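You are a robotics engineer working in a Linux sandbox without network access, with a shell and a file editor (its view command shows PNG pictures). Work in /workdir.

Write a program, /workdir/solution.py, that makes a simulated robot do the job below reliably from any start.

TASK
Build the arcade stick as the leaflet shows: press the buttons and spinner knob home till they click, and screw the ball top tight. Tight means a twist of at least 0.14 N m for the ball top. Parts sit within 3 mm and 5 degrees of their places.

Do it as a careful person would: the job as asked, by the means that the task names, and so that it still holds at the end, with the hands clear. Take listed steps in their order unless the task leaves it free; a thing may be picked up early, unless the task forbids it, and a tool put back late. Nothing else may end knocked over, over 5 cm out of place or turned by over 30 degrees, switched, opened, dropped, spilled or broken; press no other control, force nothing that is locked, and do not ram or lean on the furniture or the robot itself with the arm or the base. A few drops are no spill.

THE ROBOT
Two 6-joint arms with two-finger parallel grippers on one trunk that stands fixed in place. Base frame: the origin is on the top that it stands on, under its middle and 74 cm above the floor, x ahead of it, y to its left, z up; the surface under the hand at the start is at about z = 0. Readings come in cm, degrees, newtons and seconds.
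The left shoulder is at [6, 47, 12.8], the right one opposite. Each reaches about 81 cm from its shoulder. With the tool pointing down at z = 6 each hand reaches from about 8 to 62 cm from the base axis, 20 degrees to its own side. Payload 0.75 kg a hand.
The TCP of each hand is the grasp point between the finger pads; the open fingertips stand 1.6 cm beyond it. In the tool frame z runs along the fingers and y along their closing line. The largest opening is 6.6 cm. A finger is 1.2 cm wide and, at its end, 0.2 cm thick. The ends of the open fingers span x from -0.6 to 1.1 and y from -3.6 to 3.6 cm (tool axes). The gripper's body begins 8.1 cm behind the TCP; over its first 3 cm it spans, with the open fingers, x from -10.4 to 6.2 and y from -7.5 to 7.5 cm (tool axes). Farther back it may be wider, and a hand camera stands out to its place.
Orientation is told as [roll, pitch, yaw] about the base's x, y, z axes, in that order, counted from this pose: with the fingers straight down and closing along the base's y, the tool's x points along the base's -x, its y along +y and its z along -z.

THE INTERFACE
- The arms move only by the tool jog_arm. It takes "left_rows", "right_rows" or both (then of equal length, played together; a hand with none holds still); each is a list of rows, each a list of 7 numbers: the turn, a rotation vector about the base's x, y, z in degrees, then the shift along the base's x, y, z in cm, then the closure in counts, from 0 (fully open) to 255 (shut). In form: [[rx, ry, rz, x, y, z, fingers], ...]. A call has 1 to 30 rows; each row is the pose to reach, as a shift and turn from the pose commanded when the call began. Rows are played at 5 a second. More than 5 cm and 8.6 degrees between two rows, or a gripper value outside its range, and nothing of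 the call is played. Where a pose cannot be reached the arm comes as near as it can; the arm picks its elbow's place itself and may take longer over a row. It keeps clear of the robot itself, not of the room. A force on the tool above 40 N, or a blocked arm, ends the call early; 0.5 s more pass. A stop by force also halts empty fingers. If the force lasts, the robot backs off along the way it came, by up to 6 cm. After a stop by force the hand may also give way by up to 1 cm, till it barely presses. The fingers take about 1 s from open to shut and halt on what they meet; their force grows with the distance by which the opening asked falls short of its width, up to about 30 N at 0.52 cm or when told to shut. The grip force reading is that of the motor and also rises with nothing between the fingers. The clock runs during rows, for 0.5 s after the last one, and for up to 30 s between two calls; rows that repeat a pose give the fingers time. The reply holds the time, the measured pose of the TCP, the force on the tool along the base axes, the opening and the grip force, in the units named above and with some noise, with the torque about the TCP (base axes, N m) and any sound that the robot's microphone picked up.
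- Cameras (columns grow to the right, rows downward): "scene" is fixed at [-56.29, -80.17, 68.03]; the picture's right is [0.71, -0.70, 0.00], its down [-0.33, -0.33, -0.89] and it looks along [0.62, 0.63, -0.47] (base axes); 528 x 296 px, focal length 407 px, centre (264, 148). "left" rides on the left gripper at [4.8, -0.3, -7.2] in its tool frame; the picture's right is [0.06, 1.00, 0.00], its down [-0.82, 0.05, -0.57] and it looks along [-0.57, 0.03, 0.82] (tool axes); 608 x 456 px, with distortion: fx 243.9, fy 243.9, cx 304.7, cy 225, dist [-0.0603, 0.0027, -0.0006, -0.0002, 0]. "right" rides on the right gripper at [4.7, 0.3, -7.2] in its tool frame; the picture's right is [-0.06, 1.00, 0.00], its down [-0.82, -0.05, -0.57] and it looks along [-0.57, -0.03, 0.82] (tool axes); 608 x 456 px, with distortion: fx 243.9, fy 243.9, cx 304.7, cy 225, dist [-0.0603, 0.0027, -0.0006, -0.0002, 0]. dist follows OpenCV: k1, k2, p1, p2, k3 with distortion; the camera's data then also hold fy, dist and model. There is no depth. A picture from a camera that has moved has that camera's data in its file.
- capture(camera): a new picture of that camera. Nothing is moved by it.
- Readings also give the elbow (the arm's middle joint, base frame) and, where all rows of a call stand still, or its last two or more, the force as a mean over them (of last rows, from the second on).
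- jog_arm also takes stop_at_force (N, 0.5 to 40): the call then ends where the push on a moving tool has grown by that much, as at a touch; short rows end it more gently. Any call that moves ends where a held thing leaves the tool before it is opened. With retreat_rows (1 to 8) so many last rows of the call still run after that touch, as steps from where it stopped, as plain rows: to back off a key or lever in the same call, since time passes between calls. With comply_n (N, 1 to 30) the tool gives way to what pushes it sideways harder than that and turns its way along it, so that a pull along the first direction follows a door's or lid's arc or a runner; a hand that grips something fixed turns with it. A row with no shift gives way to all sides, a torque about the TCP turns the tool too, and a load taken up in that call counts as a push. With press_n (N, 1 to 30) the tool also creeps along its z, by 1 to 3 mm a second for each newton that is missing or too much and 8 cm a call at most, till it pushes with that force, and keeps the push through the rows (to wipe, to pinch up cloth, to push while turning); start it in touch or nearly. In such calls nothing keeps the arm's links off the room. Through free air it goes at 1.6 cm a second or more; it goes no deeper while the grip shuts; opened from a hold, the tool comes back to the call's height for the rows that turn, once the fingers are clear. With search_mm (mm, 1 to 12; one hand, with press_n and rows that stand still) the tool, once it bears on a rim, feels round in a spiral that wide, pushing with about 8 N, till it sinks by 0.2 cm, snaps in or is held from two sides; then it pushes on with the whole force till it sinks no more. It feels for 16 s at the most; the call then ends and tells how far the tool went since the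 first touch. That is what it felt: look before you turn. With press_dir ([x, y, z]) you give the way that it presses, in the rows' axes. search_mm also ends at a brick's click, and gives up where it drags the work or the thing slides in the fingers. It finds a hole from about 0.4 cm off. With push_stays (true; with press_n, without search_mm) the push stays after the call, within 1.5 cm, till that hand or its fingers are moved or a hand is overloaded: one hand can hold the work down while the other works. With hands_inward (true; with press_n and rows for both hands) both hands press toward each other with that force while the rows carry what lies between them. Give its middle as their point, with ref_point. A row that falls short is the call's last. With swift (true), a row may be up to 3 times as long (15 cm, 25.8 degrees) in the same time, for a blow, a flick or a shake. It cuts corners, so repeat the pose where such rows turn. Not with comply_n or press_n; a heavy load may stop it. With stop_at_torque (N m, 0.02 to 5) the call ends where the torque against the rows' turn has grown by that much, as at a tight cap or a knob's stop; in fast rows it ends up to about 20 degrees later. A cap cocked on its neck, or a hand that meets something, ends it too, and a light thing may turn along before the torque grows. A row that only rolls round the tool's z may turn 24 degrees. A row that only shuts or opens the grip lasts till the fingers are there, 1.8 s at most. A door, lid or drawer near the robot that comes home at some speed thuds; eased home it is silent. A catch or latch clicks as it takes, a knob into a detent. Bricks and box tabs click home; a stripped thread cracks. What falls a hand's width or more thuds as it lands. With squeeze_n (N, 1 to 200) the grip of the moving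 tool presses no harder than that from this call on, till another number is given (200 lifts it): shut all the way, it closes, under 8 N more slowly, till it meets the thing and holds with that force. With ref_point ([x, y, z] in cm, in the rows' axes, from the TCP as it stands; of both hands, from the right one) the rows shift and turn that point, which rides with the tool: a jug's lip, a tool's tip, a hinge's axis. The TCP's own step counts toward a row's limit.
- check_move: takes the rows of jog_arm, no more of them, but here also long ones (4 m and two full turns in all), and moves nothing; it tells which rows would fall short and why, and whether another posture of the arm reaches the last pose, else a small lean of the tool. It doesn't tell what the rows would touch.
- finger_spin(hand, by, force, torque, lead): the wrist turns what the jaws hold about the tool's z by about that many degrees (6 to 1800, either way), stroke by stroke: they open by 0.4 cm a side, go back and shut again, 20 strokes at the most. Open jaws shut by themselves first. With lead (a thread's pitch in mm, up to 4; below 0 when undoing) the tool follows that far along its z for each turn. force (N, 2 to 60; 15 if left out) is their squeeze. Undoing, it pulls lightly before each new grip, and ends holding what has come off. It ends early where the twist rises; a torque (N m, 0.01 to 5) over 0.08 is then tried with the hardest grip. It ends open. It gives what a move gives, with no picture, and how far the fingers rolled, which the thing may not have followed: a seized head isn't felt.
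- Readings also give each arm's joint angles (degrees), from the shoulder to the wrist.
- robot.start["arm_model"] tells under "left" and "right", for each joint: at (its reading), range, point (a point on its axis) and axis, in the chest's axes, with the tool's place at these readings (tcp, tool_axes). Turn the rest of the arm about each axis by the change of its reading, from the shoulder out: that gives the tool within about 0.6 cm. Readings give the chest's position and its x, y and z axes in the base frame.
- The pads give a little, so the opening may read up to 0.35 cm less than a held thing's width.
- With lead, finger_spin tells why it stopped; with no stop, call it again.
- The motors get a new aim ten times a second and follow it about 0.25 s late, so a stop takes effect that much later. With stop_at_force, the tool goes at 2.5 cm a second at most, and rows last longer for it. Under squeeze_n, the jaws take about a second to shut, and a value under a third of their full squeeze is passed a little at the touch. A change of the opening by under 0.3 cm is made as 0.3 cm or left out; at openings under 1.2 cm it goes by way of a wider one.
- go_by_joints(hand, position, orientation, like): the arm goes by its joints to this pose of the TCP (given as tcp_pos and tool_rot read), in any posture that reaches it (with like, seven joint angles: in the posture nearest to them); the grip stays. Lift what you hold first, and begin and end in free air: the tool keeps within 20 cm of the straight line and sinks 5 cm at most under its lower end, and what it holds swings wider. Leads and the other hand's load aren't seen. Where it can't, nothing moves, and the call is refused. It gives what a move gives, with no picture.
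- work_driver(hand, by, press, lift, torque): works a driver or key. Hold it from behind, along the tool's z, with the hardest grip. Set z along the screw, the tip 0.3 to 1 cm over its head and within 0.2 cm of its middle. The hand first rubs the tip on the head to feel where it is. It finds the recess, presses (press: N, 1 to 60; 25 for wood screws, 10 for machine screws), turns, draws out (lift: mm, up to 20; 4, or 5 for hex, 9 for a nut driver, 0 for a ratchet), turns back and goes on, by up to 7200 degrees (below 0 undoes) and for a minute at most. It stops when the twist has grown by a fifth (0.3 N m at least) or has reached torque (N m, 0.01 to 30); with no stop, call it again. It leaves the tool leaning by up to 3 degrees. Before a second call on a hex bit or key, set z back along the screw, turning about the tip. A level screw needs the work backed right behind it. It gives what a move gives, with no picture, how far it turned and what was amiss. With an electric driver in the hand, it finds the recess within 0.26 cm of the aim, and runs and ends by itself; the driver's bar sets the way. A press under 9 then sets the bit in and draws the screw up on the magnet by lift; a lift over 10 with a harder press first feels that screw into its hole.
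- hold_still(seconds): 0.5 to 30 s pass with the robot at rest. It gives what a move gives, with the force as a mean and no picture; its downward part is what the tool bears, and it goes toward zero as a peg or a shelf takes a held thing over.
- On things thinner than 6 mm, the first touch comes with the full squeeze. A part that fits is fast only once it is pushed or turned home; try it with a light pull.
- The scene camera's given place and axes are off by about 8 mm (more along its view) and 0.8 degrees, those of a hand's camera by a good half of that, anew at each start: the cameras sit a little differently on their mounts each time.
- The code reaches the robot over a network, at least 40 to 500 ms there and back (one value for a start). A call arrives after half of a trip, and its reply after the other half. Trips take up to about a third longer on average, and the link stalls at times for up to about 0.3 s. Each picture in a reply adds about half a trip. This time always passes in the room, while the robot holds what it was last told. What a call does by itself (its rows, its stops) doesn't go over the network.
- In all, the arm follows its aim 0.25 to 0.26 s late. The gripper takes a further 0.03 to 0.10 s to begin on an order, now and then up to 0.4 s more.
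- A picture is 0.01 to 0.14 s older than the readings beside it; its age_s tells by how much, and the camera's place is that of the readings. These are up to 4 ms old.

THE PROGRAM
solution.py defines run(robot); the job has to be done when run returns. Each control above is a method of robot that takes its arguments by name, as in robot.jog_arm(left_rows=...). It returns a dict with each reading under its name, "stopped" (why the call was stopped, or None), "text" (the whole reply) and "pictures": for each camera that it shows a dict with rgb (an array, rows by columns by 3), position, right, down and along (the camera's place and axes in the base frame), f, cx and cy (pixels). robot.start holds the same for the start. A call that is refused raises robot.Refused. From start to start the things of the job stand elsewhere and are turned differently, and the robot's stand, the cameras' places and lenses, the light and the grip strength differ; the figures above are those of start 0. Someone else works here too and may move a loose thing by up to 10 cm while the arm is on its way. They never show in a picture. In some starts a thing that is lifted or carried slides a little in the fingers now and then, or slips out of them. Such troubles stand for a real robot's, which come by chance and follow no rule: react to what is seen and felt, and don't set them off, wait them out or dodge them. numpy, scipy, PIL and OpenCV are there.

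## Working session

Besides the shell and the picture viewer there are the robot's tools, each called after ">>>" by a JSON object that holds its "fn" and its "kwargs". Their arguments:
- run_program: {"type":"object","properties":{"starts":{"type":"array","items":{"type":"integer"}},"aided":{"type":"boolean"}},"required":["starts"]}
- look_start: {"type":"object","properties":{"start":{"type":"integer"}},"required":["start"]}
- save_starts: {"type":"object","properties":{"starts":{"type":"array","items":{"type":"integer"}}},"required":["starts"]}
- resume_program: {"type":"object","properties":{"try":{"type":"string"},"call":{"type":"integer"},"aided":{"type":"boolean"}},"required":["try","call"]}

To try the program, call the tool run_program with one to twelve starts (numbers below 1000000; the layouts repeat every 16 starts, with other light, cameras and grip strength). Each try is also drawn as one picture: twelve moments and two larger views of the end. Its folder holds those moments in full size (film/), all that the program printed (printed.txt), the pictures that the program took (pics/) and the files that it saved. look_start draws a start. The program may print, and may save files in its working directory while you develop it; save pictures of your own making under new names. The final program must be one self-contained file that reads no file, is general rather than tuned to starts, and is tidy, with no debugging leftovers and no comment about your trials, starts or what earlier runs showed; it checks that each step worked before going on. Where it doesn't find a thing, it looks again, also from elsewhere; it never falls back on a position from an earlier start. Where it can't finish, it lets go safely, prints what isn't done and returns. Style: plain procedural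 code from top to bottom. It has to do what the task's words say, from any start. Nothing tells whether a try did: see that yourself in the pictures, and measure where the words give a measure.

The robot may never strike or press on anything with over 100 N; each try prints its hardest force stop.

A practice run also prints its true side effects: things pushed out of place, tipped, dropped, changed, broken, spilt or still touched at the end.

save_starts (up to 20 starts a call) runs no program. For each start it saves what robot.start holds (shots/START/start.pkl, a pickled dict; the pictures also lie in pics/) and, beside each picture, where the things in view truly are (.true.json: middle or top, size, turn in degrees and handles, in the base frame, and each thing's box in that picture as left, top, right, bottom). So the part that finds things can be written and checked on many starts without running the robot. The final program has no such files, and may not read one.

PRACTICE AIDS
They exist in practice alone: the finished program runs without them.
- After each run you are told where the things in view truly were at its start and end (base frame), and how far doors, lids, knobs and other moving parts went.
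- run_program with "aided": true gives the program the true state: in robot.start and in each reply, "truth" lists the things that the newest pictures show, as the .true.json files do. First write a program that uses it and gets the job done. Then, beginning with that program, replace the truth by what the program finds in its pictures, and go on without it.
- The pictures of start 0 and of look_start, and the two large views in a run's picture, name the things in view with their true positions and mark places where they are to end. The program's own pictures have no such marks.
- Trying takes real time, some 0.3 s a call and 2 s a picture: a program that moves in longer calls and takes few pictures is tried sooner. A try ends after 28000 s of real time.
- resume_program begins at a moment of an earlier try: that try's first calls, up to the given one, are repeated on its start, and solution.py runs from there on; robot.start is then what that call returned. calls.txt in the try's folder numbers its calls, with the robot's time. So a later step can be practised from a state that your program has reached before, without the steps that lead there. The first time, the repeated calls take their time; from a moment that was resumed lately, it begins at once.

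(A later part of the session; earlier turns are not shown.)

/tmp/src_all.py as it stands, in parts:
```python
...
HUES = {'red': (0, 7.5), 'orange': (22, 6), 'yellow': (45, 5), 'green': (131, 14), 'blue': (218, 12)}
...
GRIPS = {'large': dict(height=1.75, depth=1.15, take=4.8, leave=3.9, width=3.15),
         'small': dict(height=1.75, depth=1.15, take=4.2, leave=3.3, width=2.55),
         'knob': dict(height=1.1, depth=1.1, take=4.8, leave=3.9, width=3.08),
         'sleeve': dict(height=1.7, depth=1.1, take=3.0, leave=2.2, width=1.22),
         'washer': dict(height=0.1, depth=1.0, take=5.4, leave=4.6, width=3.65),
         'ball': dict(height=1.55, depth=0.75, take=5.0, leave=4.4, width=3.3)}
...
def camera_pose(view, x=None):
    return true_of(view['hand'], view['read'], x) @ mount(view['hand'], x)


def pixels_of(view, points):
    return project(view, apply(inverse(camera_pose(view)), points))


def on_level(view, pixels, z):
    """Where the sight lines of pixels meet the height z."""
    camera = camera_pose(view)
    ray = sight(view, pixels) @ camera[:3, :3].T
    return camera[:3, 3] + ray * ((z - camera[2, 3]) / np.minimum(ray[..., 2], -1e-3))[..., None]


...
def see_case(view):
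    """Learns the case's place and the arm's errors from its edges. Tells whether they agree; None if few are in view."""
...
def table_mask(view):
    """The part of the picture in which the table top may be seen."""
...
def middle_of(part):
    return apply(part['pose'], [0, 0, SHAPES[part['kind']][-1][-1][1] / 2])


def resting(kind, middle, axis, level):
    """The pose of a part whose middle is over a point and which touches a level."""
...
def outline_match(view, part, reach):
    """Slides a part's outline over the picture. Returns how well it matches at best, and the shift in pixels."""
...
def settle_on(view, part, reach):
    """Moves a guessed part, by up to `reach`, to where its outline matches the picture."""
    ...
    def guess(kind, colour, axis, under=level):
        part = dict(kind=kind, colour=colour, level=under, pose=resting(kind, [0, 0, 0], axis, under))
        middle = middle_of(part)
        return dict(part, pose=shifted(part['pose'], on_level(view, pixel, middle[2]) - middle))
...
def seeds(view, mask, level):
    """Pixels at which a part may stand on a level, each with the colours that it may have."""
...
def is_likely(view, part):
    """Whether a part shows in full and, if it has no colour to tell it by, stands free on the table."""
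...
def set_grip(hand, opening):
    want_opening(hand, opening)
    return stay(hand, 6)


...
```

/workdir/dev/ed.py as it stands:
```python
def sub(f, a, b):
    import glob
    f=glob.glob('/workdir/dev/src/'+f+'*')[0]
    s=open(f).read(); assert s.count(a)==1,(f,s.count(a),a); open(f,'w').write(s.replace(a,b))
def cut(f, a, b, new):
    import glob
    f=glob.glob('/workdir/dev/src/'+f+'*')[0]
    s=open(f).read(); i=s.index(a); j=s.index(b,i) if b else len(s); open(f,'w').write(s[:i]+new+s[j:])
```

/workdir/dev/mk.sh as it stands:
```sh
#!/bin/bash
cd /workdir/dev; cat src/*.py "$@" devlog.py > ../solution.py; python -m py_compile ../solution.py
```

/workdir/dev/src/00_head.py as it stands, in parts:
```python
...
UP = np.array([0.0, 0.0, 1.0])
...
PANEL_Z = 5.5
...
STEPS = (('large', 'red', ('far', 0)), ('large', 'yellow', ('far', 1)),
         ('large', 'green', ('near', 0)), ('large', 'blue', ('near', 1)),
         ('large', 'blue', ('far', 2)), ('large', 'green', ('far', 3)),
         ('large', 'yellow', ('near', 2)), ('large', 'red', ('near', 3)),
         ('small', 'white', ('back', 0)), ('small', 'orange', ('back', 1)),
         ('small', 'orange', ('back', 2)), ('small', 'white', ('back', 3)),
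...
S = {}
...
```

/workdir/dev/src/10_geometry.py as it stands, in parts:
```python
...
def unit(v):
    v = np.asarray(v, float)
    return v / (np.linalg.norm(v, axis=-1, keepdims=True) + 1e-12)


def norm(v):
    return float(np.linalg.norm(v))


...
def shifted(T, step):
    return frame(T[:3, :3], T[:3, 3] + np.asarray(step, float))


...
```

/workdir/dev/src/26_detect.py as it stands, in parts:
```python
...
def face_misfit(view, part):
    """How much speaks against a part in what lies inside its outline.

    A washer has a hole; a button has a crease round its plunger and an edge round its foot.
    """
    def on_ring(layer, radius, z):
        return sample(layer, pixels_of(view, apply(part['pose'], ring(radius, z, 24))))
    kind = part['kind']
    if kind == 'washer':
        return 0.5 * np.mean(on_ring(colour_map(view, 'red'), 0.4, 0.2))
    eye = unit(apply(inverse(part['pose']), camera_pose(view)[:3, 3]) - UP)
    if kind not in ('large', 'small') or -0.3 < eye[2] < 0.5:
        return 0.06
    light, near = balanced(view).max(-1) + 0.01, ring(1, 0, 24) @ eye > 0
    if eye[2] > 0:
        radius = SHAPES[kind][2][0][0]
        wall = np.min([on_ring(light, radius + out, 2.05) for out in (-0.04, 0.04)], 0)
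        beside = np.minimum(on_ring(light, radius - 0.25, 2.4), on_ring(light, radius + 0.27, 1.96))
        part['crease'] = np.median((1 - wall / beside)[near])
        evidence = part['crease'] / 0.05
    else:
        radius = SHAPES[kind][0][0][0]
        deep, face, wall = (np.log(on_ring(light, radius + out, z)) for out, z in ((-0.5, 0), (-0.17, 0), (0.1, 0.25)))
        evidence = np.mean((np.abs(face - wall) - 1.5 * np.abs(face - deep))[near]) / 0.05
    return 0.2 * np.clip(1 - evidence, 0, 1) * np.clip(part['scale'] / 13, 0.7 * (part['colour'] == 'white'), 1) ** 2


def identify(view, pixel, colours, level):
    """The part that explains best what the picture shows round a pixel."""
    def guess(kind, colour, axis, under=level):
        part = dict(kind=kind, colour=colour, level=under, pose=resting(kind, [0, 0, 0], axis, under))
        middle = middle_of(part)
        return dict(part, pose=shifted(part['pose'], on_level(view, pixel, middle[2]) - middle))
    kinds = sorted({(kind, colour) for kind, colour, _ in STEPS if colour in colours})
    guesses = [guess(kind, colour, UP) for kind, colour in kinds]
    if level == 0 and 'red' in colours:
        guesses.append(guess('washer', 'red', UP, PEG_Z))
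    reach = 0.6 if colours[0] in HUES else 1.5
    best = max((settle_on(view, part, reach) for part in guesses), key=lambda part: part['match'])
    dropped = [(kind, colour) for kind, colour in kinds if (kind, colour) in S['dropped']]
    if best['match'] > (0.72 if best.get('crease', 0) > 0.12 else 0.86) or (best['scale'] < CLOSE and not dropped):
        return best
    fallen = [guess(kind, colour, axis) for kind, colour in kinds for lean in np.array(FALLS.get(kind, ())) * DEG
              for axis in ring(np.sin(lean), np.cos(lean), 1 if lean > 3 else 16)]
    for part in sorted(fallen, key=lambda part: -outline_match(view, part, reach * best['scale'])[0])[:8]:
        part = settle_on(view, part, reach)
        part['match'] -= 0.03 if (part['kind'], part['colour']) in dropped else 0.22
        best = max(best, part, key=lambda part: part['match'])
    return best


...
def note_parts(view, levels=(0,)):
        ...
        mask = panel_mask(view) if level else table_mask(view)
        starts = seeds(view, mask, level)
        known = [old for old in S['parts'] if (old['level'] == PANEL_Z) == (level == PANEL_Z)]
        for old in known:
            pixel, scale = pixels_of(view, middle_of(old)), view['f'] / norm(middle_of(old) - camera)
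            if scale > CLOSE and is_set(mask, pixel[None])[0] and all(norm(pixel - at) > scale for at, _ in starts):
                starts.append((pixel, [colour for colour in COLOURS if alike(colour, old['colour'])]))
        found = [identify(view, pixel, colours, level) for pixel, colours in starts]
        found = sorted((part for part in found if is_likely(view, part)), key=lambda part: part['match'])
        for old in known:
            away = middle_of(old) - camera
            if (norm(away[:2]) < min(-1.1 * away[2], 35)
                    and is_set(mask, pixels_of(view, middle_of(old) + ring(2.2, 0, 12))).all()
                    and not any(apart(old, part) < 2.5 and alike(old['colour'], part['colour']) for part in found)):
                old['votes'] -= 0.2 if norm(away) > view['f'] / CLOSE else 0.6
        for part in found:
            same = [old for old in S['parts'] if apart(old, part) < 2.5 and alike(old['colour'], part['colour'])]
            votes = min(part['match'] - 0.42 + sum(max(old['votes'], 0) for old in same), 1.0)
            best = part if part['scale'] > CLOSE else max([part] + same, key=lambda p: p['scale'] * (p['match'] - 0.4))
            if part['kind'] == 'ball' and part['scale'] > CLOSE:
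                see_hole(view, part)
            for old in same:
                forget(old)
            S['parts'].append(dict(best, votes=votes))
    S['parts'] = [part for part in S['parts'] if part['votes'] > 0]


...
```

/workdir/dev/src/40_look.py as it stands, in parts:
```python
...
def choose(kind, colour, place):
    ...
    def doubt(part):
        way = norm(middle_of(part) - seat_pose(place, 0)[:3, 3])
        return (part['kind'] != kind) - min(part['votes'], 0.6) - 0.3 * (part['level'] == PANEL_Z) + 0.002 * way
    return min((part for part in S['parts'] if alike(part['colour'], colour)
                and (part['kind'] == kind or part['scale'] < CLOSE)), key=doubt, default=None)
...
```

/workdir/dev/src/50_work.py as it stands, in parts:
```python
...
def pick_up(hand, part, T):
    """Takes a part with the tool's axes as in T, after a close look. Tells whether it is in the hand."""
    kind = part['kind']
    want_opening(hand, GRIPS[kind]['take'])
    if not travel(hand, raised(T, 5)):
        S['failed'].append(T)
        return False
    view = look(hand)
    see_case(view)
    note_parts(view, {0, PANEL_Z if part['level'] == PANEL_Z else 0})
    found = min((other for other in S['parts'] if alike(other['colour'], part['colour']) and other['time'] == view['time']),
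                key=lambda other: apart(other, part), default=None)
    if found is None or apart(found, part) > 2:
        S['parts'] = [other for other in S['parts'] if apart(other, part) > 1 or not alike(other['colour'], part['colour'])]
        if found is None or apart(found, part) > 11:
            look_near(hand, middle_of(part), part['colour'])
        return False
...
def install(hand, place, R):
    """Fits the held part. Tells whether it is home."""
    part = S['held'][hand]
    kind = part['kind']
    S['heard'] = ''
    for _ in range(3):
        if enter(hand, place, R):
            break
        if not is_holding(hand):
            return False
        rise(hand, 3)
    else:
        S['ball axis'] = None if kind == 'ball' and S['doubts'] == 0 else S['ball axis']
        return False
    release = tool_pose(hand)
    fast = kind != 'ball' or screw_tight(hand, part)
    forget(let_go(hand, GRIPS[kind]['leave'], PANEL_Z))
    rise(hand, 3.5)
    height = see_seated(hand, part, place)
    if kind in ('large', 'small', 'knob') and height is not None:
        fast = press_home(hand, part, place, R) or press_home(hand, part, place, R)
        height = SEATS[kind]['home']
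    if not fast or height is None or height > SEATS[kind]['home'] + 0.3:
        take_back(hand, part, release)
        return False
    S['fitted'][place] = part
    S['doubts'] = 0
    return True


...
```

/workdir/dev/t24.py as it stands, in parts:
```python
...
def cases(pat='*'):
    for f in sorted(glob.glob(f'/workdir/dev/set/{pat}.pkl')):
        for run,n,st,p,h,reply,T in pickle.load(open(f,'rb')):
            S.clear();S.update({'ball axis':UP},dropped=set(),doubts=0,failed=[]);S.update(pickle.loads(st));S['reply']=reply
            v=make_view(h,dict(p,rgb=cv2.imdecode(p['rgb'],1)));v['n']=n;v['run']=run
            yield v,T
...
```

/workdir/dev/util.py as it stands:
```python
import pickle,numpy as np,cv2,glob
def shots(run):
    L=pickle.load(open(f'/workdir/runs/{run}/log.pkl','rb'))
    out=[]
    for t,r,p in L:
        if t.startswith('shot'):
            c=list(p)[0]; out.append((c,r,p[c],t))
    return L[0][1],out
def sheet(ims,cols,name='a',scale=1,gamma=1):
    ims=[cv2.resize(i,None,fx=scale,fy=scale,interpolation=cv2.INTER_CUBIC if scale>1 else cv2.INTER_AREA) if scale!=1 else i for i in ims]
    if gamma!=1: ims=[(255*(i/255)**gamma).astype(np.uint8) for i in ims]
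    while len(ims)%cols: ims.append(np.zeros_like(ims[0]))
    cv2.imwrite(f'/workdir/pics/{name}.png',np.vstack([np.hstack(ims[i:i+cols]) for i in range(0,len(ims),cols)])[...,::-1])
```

```bash
cd /workdir/dev; time python t24.py; cat load.py mkset.py
```

```text
0 start0 583 knob 0 -> grey knob [50.7 43.6  1.7] L0 up-0.01 m0.70 s18 True
1 start0 585 knob 0 -> grey knob [50.9 43.5  0.8] L0 up-1.00 m0.72 s17 True
2 start0 587 knob 0 -> grey knob [50.9 43.5  0.8] L0 up-1.00 m0.64 s17 True
3 start0 669 knob 0 -> grey knob [43.9 26.3  1. ] L0 up-1.00 m0.67 s17 True
4 start0 671 knob 0 -> grey knob [43.9 26.4  1.6] L0 up0.05 m0.64 s18 True
5 start0 2 knob 0 -> grey knob [51.  43.5  0.8] L0 up-1.00 m0.64 s17 True
6 start1 416 small 0 -> grey knob [15.8  2.3  0.9] L0 up1.00 m0.55 s13 True
7 start1 497 small 143 -> orange small [51.9  8.6  1.3] L0 up0.11 m0.81 s18 True
8 start4 869 ball 0 -> red large [18.   2.   1.3] L0 up1.00 m0.87 s16 True
161 good {('large', 'red'): [0.79, 0.88], ('large', 'yellow'): [0.78, 0.91], ('large', 'green'): [0.67, 0.88], ('large', 'blue'): [0.6, 0.83], ('small', 'white'): [0.49, 0.84], ('small', 'orange'): [0.76, 0.88], ('knob', 'grey'): [0.61, 0.7], ('washer', 'red'): [0.99, 1.0], ('dark', 0): [0.78, 0.81], ('ball', 'red'): [0.84, 0.89], ('sleeve', 'red'): [0.8, 0.88], ('dark', 80): [0.84, 0.84], ('dark', 37): [0.83, 0.83], ('dark', 38): [0.77, 0.83]}
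import glob,types,sys
sys.path.insert(0,'/workdir/dev')
from util import *
np.set_printoptions(precision=2,suppress=True,linewidth=170)
SRC=''.join(open(f).read() for f in sorted(glob.glob('/workdir/dev/src/*.py')))
open('/tmp/src_all.py','w').write(SRC)
exec(compile(SRC,'/tmp/src_all.py','exec'),globals())
def fake(start): set_up(types.SimpleNamespace(start=start))
def load_start(run):
    L=pickle.load(open(f'/workdir/runs/{run}/log.pkl','rb')); s=dict(L[0][1],pictures=L[0][2]); return s
# collects close views of loose parts with truth into dev/set/<run>.pkl
from ik import *
import os
KIND={'large':'large','small':'small','spinner':'knob','ball':'ball','shaft':'sleeve','dust':'washer'}
os.makedirs('set',exist_ok=True)
for run in sys.argv[1:]:
    out=[];seen={}
    for n in caps(run):
        v=at(run,n)
        if S['held'][v['hand']] or S['P'][48,48]==0 or not v['truth']: continue
        cam=camera_pose(v)[:3,3];T=[]
        for t in v['truth']:
            k=KIND.get(t['name'].split()[0])
            if not k or t['centre'][2]>4: continue
            c=np.array(t['centre']);sc=v['f']/norm(c-cam);px=pixels_of(v,c+ring(2.2,0,8))
            key=(k,*np.round(c[:2]))
            if sc>11 and is_set(v['free'],px).mean()>.8 and seen.get(key,0)<4: T.append((k,c,t['tilt']));seen[key]=seen.get(key,0)+1
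        if T:
            L=rlog(run);out.append((run,n,L[n][4],L[n][3][v['hand']],v['hand'],{k:x for k,x in S['reply'].items() if k not in('truth','text')},T))
    pickle.dump(out,open(f'set/{run}.pkl','wb'));print(run,len(out))
real	0m37.076s
user	0m35.624s
sys	0m0.479s
```

View /workdir/pics/a.png

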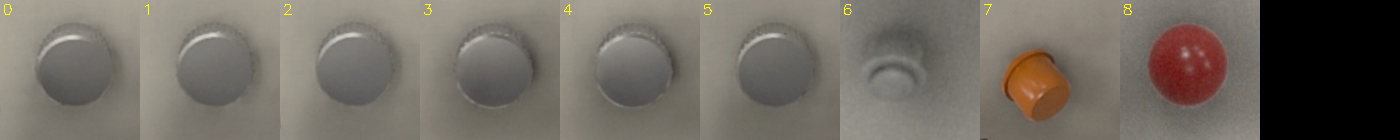

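```bash
cd /workdir/dev; cat > t26.py <<'EOF'
from t24 import *
for v,T in cases():
    see_case(v);sd=None
    for k,c,tilt in T:
        if k not in('ball','large'): continue
        if sd is None: sd=seeds(v,table_mask(v),0)
        px,col=min(sd,key=lambda s:norm(s[0]-pixels_of(v,c)),default=(None,None))
        if px is None or col!=('red',): continue
        out=[]
        for kind in('ball','large'):
            part=dict(kind=kind,colour='red',level=0,pose=resting(kind,[0,0,0],UP,0));m=middle_of(part)
            part['pose']=shifted(part['pose'],on_level(v,px,m[2])-m)
            p=settle_on(v,part,.6);out.append('%s m%.2f o%.2f cr%.2f z%.1f'%(kind,p['match'],outline_match(v,p,0)[0],p.get('crease',0),middle_of(p)[2]))
        eye=unit(camera_pose(v)[:3,3]-c)
        print(v['run'][4:],v['n'],k,tilt,'s%.0f eye%.2f'%(p['scale'],eye[2]),*out)
EOF
python t26.py
```

```text
start0 46 large 0 s18 eye0.89 ball m0.68 o0.61 cr0.00 z1.6 large m0.91 o0.90 cr0.30 z1.2
start0 338 large 0 s17 eye0.95 ball m0.70 o0.65 cr0.00 z1.6 large m0.92 o0.96 cr0.27 z1.0
start1 47 ball 0 s16 eye0.93 ball m0.86 o0.93 cr0.00 z1.6 large m0.65 o0.87 cr-0.02 z1.3
start1 50 large 0 s16 eye0.96 ball m0.82 o0.82 cr0.00 z1.6 large m1.00 o1.00 cr0.16 z1.1
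start1 87 large 0 s13 eye0.84 ball m0.49 o0.54 cr0.00 z1.6 large m0.83 o0.81 cr0.24 z1.1
start1 195 large 0 s13 eye0.81 ball m0.59 o0.61 cr0.00 z1.6 large m0.80 o0.81 cr0.15 z1.1
start1 306 large 0 s16 eye0.94 ball m0.66 o0.63 cr0.00 z1.6 large m0.88 o0.92 cr0.20 z1.1
start0 139 ball 0 s17 eye0.93 ball m0.91 o0.95 cr0.00 z1.6 large m0.71 o0.93 cr-0.02 z1.3
start0 183 ball 0 s16 eye0.94 ball m0.92 o0.98 cr0.00 z1.6 large m0.73 o0.94 cr-0.00 z1.4
start0 227 ball 0 s16 eye0.94 ball m0.91 o0.96 cr0.00 z1.6 large m0.73 o0.94 cr-0.01 z1.4
start1 47 ball 0 s16 eye0.93 ball m0.87 o0.92 cr0.00 z1.6 large m0.69 o0.87 cr0.01 z1.3
start1 50 large 0 s17 eye0.96 ball m0.85 o0.80 cr0.00 z1.6 large m1.00 o1.00 cr0.18 z1.1
start1 86 large 0 s13 eye0.84 ball m0.51 o0.57 cr0.00 z1.6 large m0.81 o0.83 cr0.24 z1.2
start1 191 large 0 s13 eye0.80 ball m0.51 o0.59 cr0.00 z1.6 large m0.81 o0.82 cr0.18 z1.1
start1 201 large 0 s14 eye0.78 ball m0.55 o0.60 cr0.00 z1.6 large m0.84 o0.84 cr0.18 z1.1
start1 205 large 0 s15 eye0.86 ball m0.55 o0.58 cr0.00 z1.6 large m0.85 o0.86 cr0.27 z1.2
start10 46 large 0 s17 eye0.96 ball m0.80 o0.71 cr0.00 z1.6 large m0.98 o0.97 cr0.21 z1.2
start10 404 large 0 s17 eye0.95 ball m0.78 o0.67 cr0.00 z1.6 large m0.97 o1.00 cr0.22 z1.0
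start10 915 ball 80 s16 eye0.95 ball m0.93 o0.95 cr0.00 z1.6 large m0.77 o0.99 cr-0.02 z1.4
start10 959 ball 80 s17 eye0.94 ball m0.93 o0.95 cr0.00 z1.6 large m0.72 o0.97 cr-0.02 z1.4
start14 47 ball 0 s16 eye0.95 ball m0.85 o0.88 cr0.00 z1.6 large m0.70 o0.90 cr-0.00 z1.3
start14 100 ball 0 s16 eye0.96 ball m0.91 o0.93 cr0.00 z1.6 large m0.74 o0.95 cr-0.01 z1.3
start14 155 ball 37 s15 eye0.95 ball m0.91 o0.94 cr0.00 z1.6 large m0.72 o0.93 cr-0.01 z1.3
start14 211 ball 38 s16 eye0.97 ball m0.91 o0.92 cr0.00 z1.6 large m0.76 o0.96 cr-0.02 z1.5
start14 267 ball 38 s15 eye0.96 ball m0.89 o0.93 cr0.00 z1.6 large m0.71 o0.92 cr-0.01 z1.4
start14 323 ball 38 s15 eye0.95 ball m0.89 o0.91 cr0.00 z1.6 large m0.71 o0.92 cr-0.02 z1.3
start14 378 ball 37 s15 eye0.96 ball m0.89 o0.90 cr0.00 z1.6 large m0.72 o0.92 cr-0.01 z1.4
start14 434 ball 38 s16 eye0.96 ball m0.90 o0.93 cr0.00 z1.6 large m0.73 o0.94 cr-0.02 z1.4
start14 490 ball 38 s15 eye0.96 ball m0.89 o0.91 cr0.00 z1.6 large m0.70 o0.91 cr-0.00 z1.4
start14 493 large 0 s16 eye0.93 ball m0.55 o0.58 cr0.00 z1.6 large m0.90 o0.94 cr0.24 z1.1
start14 514 large 0 s16 eye0.92 ball m0.63 o0.58 cr0.00 z1.6 large m0.84 o0.82 cr0.27 z1.3
start14 816 ball 38 s11 eye0.70 ball m0.84 o0.88 cr0.00 z1.6 large m0.61 o0.80 cr-0.03 z1.2
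start14 852 large 0 s16 eye0.88 ball m0.44 o0.48 cr0.00 z1.6 large m0.79 o0.77 cr0.33 z1.2
start4 54 large 0 s16 eye0.94 ball m0.77 o0.75 cr0.00 z1.6 large m0.92 o0.97 cr0.22 z1.2
start4 308 large 0 s15 eye0.93 ball m0.50 o0.56 cr0.00 z1.6 large m0.88 o0.91 cr0.27 z1.1
start4 737 ball 0 s16 eye0.95 ball m0.86 o0.89 cr0.00 z1.6 large m0.77 o0.96 cr-0.01 z1.3
start4 781 ball 0 s16 eye0.94 ball m0.86 o0.90 cr0.00 z1.6 large m0.76 o0.95 cr0.00 z1.2
start4 825 ball 0 s16 eye0.94 ball m0.86 o0.90 cr0.00 z1.6 large m0.76 o0.95 cr-0.00 z1.2
start4 869 ball 0 s16 eye0.95 ball m0.87 o0.90 cr0.00 z1.6 large m0.87 o0.96 cr0.02 z1.3
```

```bash
cd /workdir/dev; python - <<'EOF'
from ed import *
sub('26',"        evidence = part['crease'] / 0.05\n","        evidence = part['crease'] / 0.06 - 0.7 * (part['colour'] in HUES)\n")
sub('26',"""    kinds = sorted({(kind, colour) for kind, colour, _ in STEPS if colour in colours})
    guesses = [guess(kind, colour, UP) for kind, colour in kinds]
    if level == 0 and 'red' in colours:
""","""    kinds = sorted({(kind, colour) for kind, colour, place in STEPS if colour in colours and place not in S['fitted']})
    if not kinds:
        return None
    guesses = [guess(kind, colour, UP) for kind, colour in kinds]
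    if level == 0 and ('washer', 'red') in kinds:
""")
sub('26',"found = sorted((part for part in found if is_likely(view, part))","found = sorted((part for part in found if part and is_likely(view, part))")
sub('26',"            S['parts'].append(dict(best, votes=votes))","            S['parts'].append(dict(best, votes=votes, tries=max((old['tries'] for old in same), default=0)))")
sub('40',"""        return (part['kind'] != kind) - min(part['votes'], 0.6) - 0.3 * (part['level'] == PANEL_Z) + 0.002 * way
""","""        return ((part['kind'] != kind) - min(part['votes'], 0.6) - 0.3 * (part['level'] == PANEL_Z)
                + 0.002 * way + 0.2 * part['tries'])
""")
sub('50',"""    S['heard'] = ''
    for _ in range(3):
""","""    S['heard'] = ''
    part['tries'] += 1
    for _ in range(3):
""")
sub('50',"""        S['failed'].append(T)
        set_grip(hand, GRIPS[kind]['take'])
""","""        S['failed'].append(T)
        found['tries'] += 1
        set_grip(hand, GRIPS[kind]['take'])
""")
EOF
sed -i "s/S.update(pickle.loads(st));S\['reply'\]=reply/S.update(pickle.loads(st));S['reply']=reply;S['fitted']={k:x for k,x in S['fitted'].items() if x['colour'] in HUES and x['colour']!='red'}/" t24.py; python t24.py | cut -c1-200; ./mk.sh
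```

```text
0 start0 583 knob 0 -> grey knob [50.7 43.6  1.7] L0 up-0.01 m0.70 s18 True
1 start0 585 knob 0 -> grey knob [50.9 43.5  0.8] L0 up-1.00 m0.72 s17 True
2 start0 587 knob 0 -> grey knob [50.9 43.5  0.8] L0 up-1.00 m0.64 s17 True
3 start0 669 knob 0 -> grey knob [43.9 26.3  1. ] L0 up-1.00 m0.67 s17 True
4 start0 671 knob 0 -> grey knob [43.9 26.4  1.6] L0 up0.05 m0.64 s18 True
5 start0 2 knob 0 -> grey knob [51.  43.5  0.8] L0 up-1.00 m0.64 s17 True
6 start1 416 small 0 -> grey knob [15.8  2.3  0.9] L0 up1.00 m0.55 s13 True
7 start1 497 small 143 -> orange small [51.9  8.6  1.3] L0 up0.11 m0.81 s18 True
162 good {('large', 'red'): [0.79, 0.88], ('large', 'yellow'): [0.78, 0.91], ('large', 'green'): [0.67, 0.88], ('large', 'blue'): [0.6, 0.83], ('small', 'white'): [0.49, 0.84], ('small', 'orange'): [0
```

>>> {"fn": "run_program", "kwargs": {"starts": [10,14,1,4], "aided": true}}

```text
start 10: the program ran to its end; ended at 1903 s after 945 calls; force stops 0; side effects: none; picture: runs/022_start10/film.png
truly, at the start (base frame, cm): arcade stick case middle [23.7, 1.2, 4.6], turned 108.0 degrees; shaft sleeve middle [43.2, 25.9, 1.3], turned -133.0 degrees; dust washer middle [42.6, 41.6, 2.1], turned -97.0 degrees; large arcade button middle [21.8, -38.7, 1.2], turned -68.0 degrees; large arcade button middle [27.9, -24.2, 1.2], turned 1.0 degrees; large arcade button middle [54.7, -31.0, 1.2], turned 38.0 degrees; large arcade button middle [46.2, -20.8, 1.2], turned 68.0 degrees; large arcade button middle [45.0, 11.3, 1.2], turned 168.0 degrees; large arcade button middle [43.3, -5.8, 1.2], turned 159.0 degrees; large arcade button middle [35.6, -23.9, 1.2], turned -158.0 degrees; large arcade button middle [17.2, -22.9, 1.2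], turned -71.0 degrees; small arcade button middle [31.8, 28.9, 1.2], turned 70.0 degrees; small arcade button middle [18.0, 30.1, 1.2], turned 69.0 degrees; small arcade button middle [57.9, 33.3, 1.2], turned -3.0 degrees; small arcade button middle [46.0, 21.1, 1.2], turned 156.0 degrees; spinner knob middle [26.7, 51.0, 0.9], turned 131.0 degrees
truly, at the end (base frame, cm): arcade stick case middle [23.5, 1.0, 4.6], turned 107.0 degrees; shaft sleeve middle [27.5, -8.0, 6.9], turned -162.0 degrees; dust washer middle [27.5, -8.0, 5.7], turned -151.0 degrees; large arcade button middle [23.4, 11.6, 5.2], turned -42.0 degrees; large arcade button middle [27.3, 1.3, 5.2], turned -15.0 degrees; large arcade button middle [23.9, 7.9, 5.2], turned 72.0 degrees; large arcade button middle [20.1, 6.8, 5.2], turned 135.0 degrees; large arcade button middle [24.9, 4.4, 5.2], turned -160.0 degrees; large arcade button middle [21.2, 3.2, 5.2], turned -139.0 degrees; large arcade button middle [19.7, 10.5, 5.2], turned -110.0 degrees; large arcade button middle [23.6, 0.2, 5.2], turned -74.0 degrees; small arcade button middle [17.1, -1.8, 5.2], turned 57.0 degrees; small arcade button middle [16.0, 1.7, 5.2], turned 36.0 degrees; small arcade button middle [15.0, 5.2, 5.2], turned -92.0 degrees; small arcade button middle [13.9, 8.8, 5.2], turned 96.0 degrees; spinner knob middle [20.2, -10.8, 6.8], turned 51.0 degrees

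start 14: the program ran to its end; ended at 1554 s after 714 calls; force stops 0; side effects: none; picture: runs/022_start14/film.png
truly, at the start (base frame, cm): arcade stick case middle [34.5, 17.2, 4.6], turned -89.0 degrees; shaft sleeve middle [37.8, 59.9, 1.3], turned 151.0 degrees; dust washer middle [37.2, 46.0, 2.1], turned -91.0 degrees; large arcade button middle [38.5, -6.9, 1.2], turned -84.0 degrees; large arcade button middle [41.9, -14.1, 1.2], turned -176.0 degrees; large arcade button middle [12.4, 12.0, 1.2], turned 150.0 degrees; large arcade button middle [33.0, -14.6, 1.2], turned 78.0 degrees; large arcade button middle [16.6, -24.8, 1.2], turned -124.0 degrees; large arcade button middle [47.9, -3.1, 1.2], turned -117.0 degrees; large arcade button middle [14.4, -6.5, 1.2], turned 111.0 degrees; large arcade button middle [8.4, 6.3, 1.2], turned 3.0 degrees; small arcade button middle [17.8, 55.0, 1.2], turned 127.0 degrees; small arcade button middle [44.6, 58.2, 1.2], turned 164.0 degrees; small arcade button middle [46.4, 40.0, 1.2], turned -175.0 degrees; small arcade button middle [53.0, 47.9, 1.2], turned 108.0 degrees; spinner knob middle [19.5, 42.9, 0.9], turned -12.0 degrees
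truly, at the end (base frame, cm): arcade stick case middle [34.3, 17.4, 4.6], turned -88.0 degrees; shaft sleeve middle [32.9, 27.1, 6.9], turned 114.0 degrees; dust washer middle [32.8, 27.1, 5.7], turned -123.0 degrees; large arcade button middle [34.5, 18.2, 5.2], turned -16.0 degrees; large arcade button middle [35.6, 7.2, 5.2], turned -134.0 degrees; large arcade button middle [32.2, 10.8, 5.2], turned 170.0 degrees; large arcade button middle [32.1, 14.5, 5.2], turned 150.0 degrees; large arcade button middle [36.1, 10.9, 5.2], turned -95.0 degrees; large arcade button middle [36.0, 14.6, 5.2], turned -75.0 degrees; large arcade button middle [30.6, 18.1, 5.2], turned 163.0 degrees; large arcade button middle [31.7, 7.1, 5.2], turned 155.0 degrees; small arcade button middle [41.6, 7.4, 5.2], turned 40.0 degrees; small arcade button middle [41.5, 11.1, 5.2], turned 83.0 degrees; small arcade button middle [41.4, 14.8, 5.2], turned 111.0 degrees; small arcade button middle [41.3, 18.4, 5.2], turned 54.0 degrees; spinner knob middle [40.7, 27.9, 6.8], turned -2.0 degrees

start 1: the program ran to its end; ended at 1740 s after 707 calls; force stops 0; side effects: none; picture: runs/022_start1/film.png
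truly, at the start (base frame, cm): arcade stick case middle [34.8, -8.0, 4.6], turned -90.0 degrees; dust washer middle [44.3, 22.3, 2.1], turned -92.0 degrees; large arcade button middle [37.6, -31.6, 1.2], turned 102.0 degrees; large arcade button middle [31.6, -30.5, 1.2], turned 148.0 degrees; large arcade button middle [29.9, -37.5, 1.2], turned -128.0 degrees; large arcade button middle [26.9, -44.1, 1.2], turned -157.0 degrees; large arcade button middle [12.9, -23.3, 1.2], turned -71.0 degrees; large arcade button middle [44.4, -40.1, 1.2], turned 169.0 degrees; large arcade button middle [58.7, -35.5, 1.2], turned 127.0 degrees; large arcade button middle [33.9, -44.7, 1.2], turned -174.0 degrees; small arcade button middle [18.1, -5.4, 1.2], turned -173.0 degrees; small arcade button middle [48.5, 3.5, 1.2], turned -158.0 degrees; small arcade button middle [28.8, 28.7, 1.2], turned 127.0 degrees; small arcade button middle [15.3, 2.6, 1.2], turned -80.0 degrees; ball top middle [29.6, 16.4, 1.6], turned -4.0 degrees; peg board middle [44.3, 22.3, 1.2], turned -92.0 degrees
truly, at the end (base frame, cm): arcade stick case middle [34.4, -7.9, 4.6], turned -93.0 degrees; shaft sleeve middle [33.7, 1.9, 6.9], turned -80.0 degrees; dust washer middle [33.6, 2.0, 5.7], turned -137.0 degrees; large arcade button middle [34.6, -7.1, 5.2], turned 129.0 degrees; large arcade button middle [30.7, -6.9, 5.2], turned -125.0 degrees; large arcade button middle [35.8, -10.7, 5.2], turned -70.0 degrees; large arcade button middle [35.6, -14.4, 5.2], turned -101.0 degrees; large arcade button middle [31.9, -10.5, 5.2], turned 9.0 degrees; large arcade button middle [31.7, -14.2, 5.2], turned -154.0 degrees; large arcade button middle [34.8, -18.1, 5.2], turned -70.0 degrees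; large arcade button middle [30.9, -17.9, 5.2], turned -132.0 degrees; small arcade button middle [40.8, -18.4, 5.2], turned 151.0 degrees; small arcade button middle [41.2, -11.0, 5.2], turned 133.0 degrees; small arcade button middle [41.0, -14.7, 5.2], turned 71.0 degrees; small arcade button middle [41.4, -7.4, 5.2], turned -147.0 degrees; spinner knob middle [41.5, 2.2, 6.8], turned 58.0 degrees

start 4: the program ran to its end; ended at 2432 s after 1025 calls; force stops 1, the hardest at 49 N; side effects: none; picture: runs/022_start4/film.png
truly, at the start (base frame, cm): arcade stick case middle [35.7, -13.3, 4.6], turned -91.0 degrees; shaft sleeve middle [37.5, 6.6, 1.3], turned -177.0 degrees; dust washer middle [43.2, 15.3, 2.1], turned -92.0 degrees; large arcade button middle [20.1, -41.7, 1.2], turned -161.0 degrees; large arcade button middle [32.3, -42.3, 1.2], turned 78.0 degrees; large arcade button middle [20.5, -30.8, 1.2], turned 26.0 degrees; large arcade button middle [21.3, -20.9, 1.2], turned -110.0 degrees; large arcade button middle [35.1, -49.8, 1.2], turned 29.0 degrees; large arcade button middle [20.6, -54.1, 1.2], turned -85.0 degrees; large arcade button middle [36.6, -35.9, 1.2], turned 106.0 degrees; large arcade button middle [52.5, -37.1, 1.2], turned -162.0 degrees; small arcade button middle [36.2, 15.3, 1.2], turned -16.0 degrees; small arcade button middle [39.9, 28.4, 1.2], turned -70.0 degrees; small arcade button middle [16.3, 0.4, 1.2], turned -137.0 degrees; spinner knob middle [27.6, 34.8, 0.9], turned 162.0 degrees; ball top middle [25.5, 22.2, 1.6], turned -17.0 degrees
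truly, at the end (base frame, cm): arcade stick case middle [24.8, -10.3, 4.6], turned -66.0 degrees; shaft sleeve middle [19.6, -1.8, 6.9], turned 141.0 degrees; dust washer middle [19.6, -1.8, 5.7], turned -73.0 degrees; large arcade button middle [26.4, -20.8, 5.2], turned -115.0 degrees; large arcade button middle [29.9, -19.2, 5.2], turned 144.0 degrees; large arcade button middle [27.4, -12.2, 5.2], turned 81.0 degrees; large arcade button middle [23.8, -13.8, 5.2], turned 55.0 degrees; large arcade button middle [28.9, -15.5, 5.2], turned 123.0 degrees; large arcade button middle [25.4, -17.2, 5.2], turned 19.0 degrees; large arcade button middle [21.1, -11.1, 5.2], turned 159.0 degrees; large arcade button middle [24.6, -9.5, 5.2], turned -95.0 degrees; small arcade button middle [35.4, -16.7, 5.2], turned -164.0 degrees; small arcade button middle [33.8, -13.3, 5.2], turned -76.0 degrees; small arcade button middle [30.8, -6.7, 5.2], turned -151.0 degrees; spinner knob middle [26.5, 1.9, 6.8], turned 113.0 degrees; ball top middle [19.6, -1.9, 10.1], turned -27.0 degrees
Not done: red ball at ball
```

```bash
cd /workdir/dev; ./sm 022 150 30
```

```text
## 022_start1 ok=16 surveys=1 pickfail=1 enterfail=5 turns=0
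47 pick_up FAIL 4.8 None (ball , [29.6, 16.4, 1.6], 0)
350 enter FAIL [-1.31 0.49 11.65]
362 enter FAIL [-1.41 0.81 19.16]
364 travel FAIL right [42.39 -7.99 11.58] [ 39.79 -10.73 13.43]
364 enter FAIL 0
400 enter FAIL [-1.27 0.62 13.93]
599 enter FAIL [1.2 1.91 1.81]
## 022_start10 ok=16 surveys=1 pickfail=5 enterfail=7 turns=12
319 pick_up FAIL 4.83 None (small, [31.8, 28.9, 1.2], 0)
536 enter FAIL [ 1.01 0.97 25.93]
607 plan_turn (left, tilt, -35, 35, side, 0.0, roll, 20, 11, array([44. , 14. , 0. , 0.14])) 2.2
627 plan_turn (left, tilt, -7, 49, side, 0.0, roll, 12, -89, array([44. , 24. , 0. , 0.03])) 14.3
688 enter FAIL [3.43 0.86 0.52]
700 enter FAIL [2.99 1.53 0.86]
712 enter FAIL [3.03 1.43 0.28]
723 plan_turn (right, tilt, -14, 49, side, 0.0, roll, 8, 117, array([ 38. , -26. , 0. , 0.03])) 15.4
743 plan_turn (right, tilt, -42, 42, side, 0.0, roll, 24, 100, array([ 46. , -32. , 0. , 0.03])) 5.5
756 see_held FAIL [0.37 0.39] [ 0.28 -0. 0.63] lean 4.0 (ball , [45.9, -30.4, 6.5], 116)
764 plan_turn (right, tilt, 14, -42, side, 0.0, roll, -143, -7, array([ 34. , -26. , 0. , 0.04])) 21.2
767 pick_up FAIL 4.99 None (ball , [45.9, -29.4, 1.7], 126)
767 plan_turn (right, tilt, -7, 49, side, 0.0, roll, 33, 111, array([ 46. , -40. , 0. , 0.03])) 21.7
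770 pick_up FAIL 4.99 None (ball , [45.9, -29.4, 1.7], 126)
770 plan_turn (right, tilt, 21, -35, side, 0.0, roll, 141, -7, array([ 46. , -42. , 0. , 0.04])) 3.2
791 plan_turn (right, tilt, 28, -35, side, 0.0, roll, -8, 11, array([ 38. , -36. , 0. , 0.03])) 3.6
795 look_near (right, array([ 45.96, -42.05, 1.78]), red)
795 pick_up FAIL 6.59 None (ball , [44.0, -42.9, 1.7], 151)
795 plan_turn (right, tilt, 28, -35, side, 0.0, roll, -7, 11, array([ 38. , -36. , 0. , 0.03])) 1.5
835 enter FAIL [2.66 1.87 2.06]
847 enter FAIL [3.42 0.91 0.33]
859 enter FAIL [3.53 0.92 0.6 ]
871 plan_turn (right, tilt, 14, -42, side, 0.0, roll, -109, 14, array([ 38. , -38. , 0. , 0.06])) 21.8
891 plan_turn (right, tilt, 49, -35, side, 0.0, roll, -82, -4, array([ 34. , -28. , 0. , 0.03])) 5.5
894 pick_up FAIL 5.01 None (ball , [37.4, -39.7, 1.7], 102)
894 plan_turn (right, tilt, -42, 49, side, 0.0, roll, -33, 106, array([ 48. , -36. , 0. , 0.03])) 6.5
## 022_start14 ok=16 surveys=1 pickfail=1 enterfail=0 turns=0
47 pick_up FAIL 4.79 None (ball , [14.8, 20.6, 1.6], 0)
## 022_start4 ok=15 surveys=4 pickfail=9 enterfail=1 turns=0
499 enter FAIL [-1.24 0.45 11.57]
515 see_seated FAIL [0.38 0.02 0.2 ] (small, [42.7, -19.7, 6.3], 18)
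 801 {} stops so far: 1 stop: the arm was blocked; the commanded pose is now the measured one
801 travel FAIL right [18.06 -3.73 5.71] [27.24 -1.97 10.69]
 805 {} stops so far: 2, the hardest at 49 N stop: the force on the tool passed its limit at 49 N (the readings are from after the stop); the commande
818 look_near (right, array([20. , -1.19, 1.65]), red)
818 pick_up FAIL 6.59 None (shaft, [19.6, -1.8, 6.9], 0)
818 plan_carry None inf
870 look_near (right, array([20.18, -2.86, 7.15]), red)
870 pick_up FAIL 6.59 None (ball , [19.6, -1.9, 10.1], 0)
880 look_near (right, array([20.89, 1.59, 7.15]), red)
880 pick_up FAIL 6.59 None (shaft, [19.6, -1.8, 6.9], 0)
932 look_near (right, array([20.21, 1.92, 7.15]), red)
932 pick_up FAIL 6.59 None (shaft, [19.6, -1.8, 6.9], 0)
942 look_near (right, array([18.11, -4.08, 7.15]), red)
942 pick_up FAIL 6.59 None (shaft, [19.6, -1.8, 6.9], 0)
952 look_near (right, array([17.93, -0.61, 7.15]), red)
952 pick_up FAIL 6.59 None (shaft, [19.6, -1.8, 6.9], 0)
1004 look_near (right, array([20.49, 1.8 , 7.15]), red)
1004 pick_up FAIL 6.59 None (shaft, [19.6, -1.8, 6.9], 0)
1014 look_near (right, array([18.72, -3.63, 7.15]), red)
1014 pick_up FAIL 6.59 None (ball , [19.6, -1.9, 10.1], 0)
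1024 look_near (right, array([18.57, -0.91, 7.15]), red)
1024 pick_up FAIL 6.59 None (shaft, [19.6, -1.8, 6.9], 0)
1024 do_step ===== FAIL (ball, red, ball)
```

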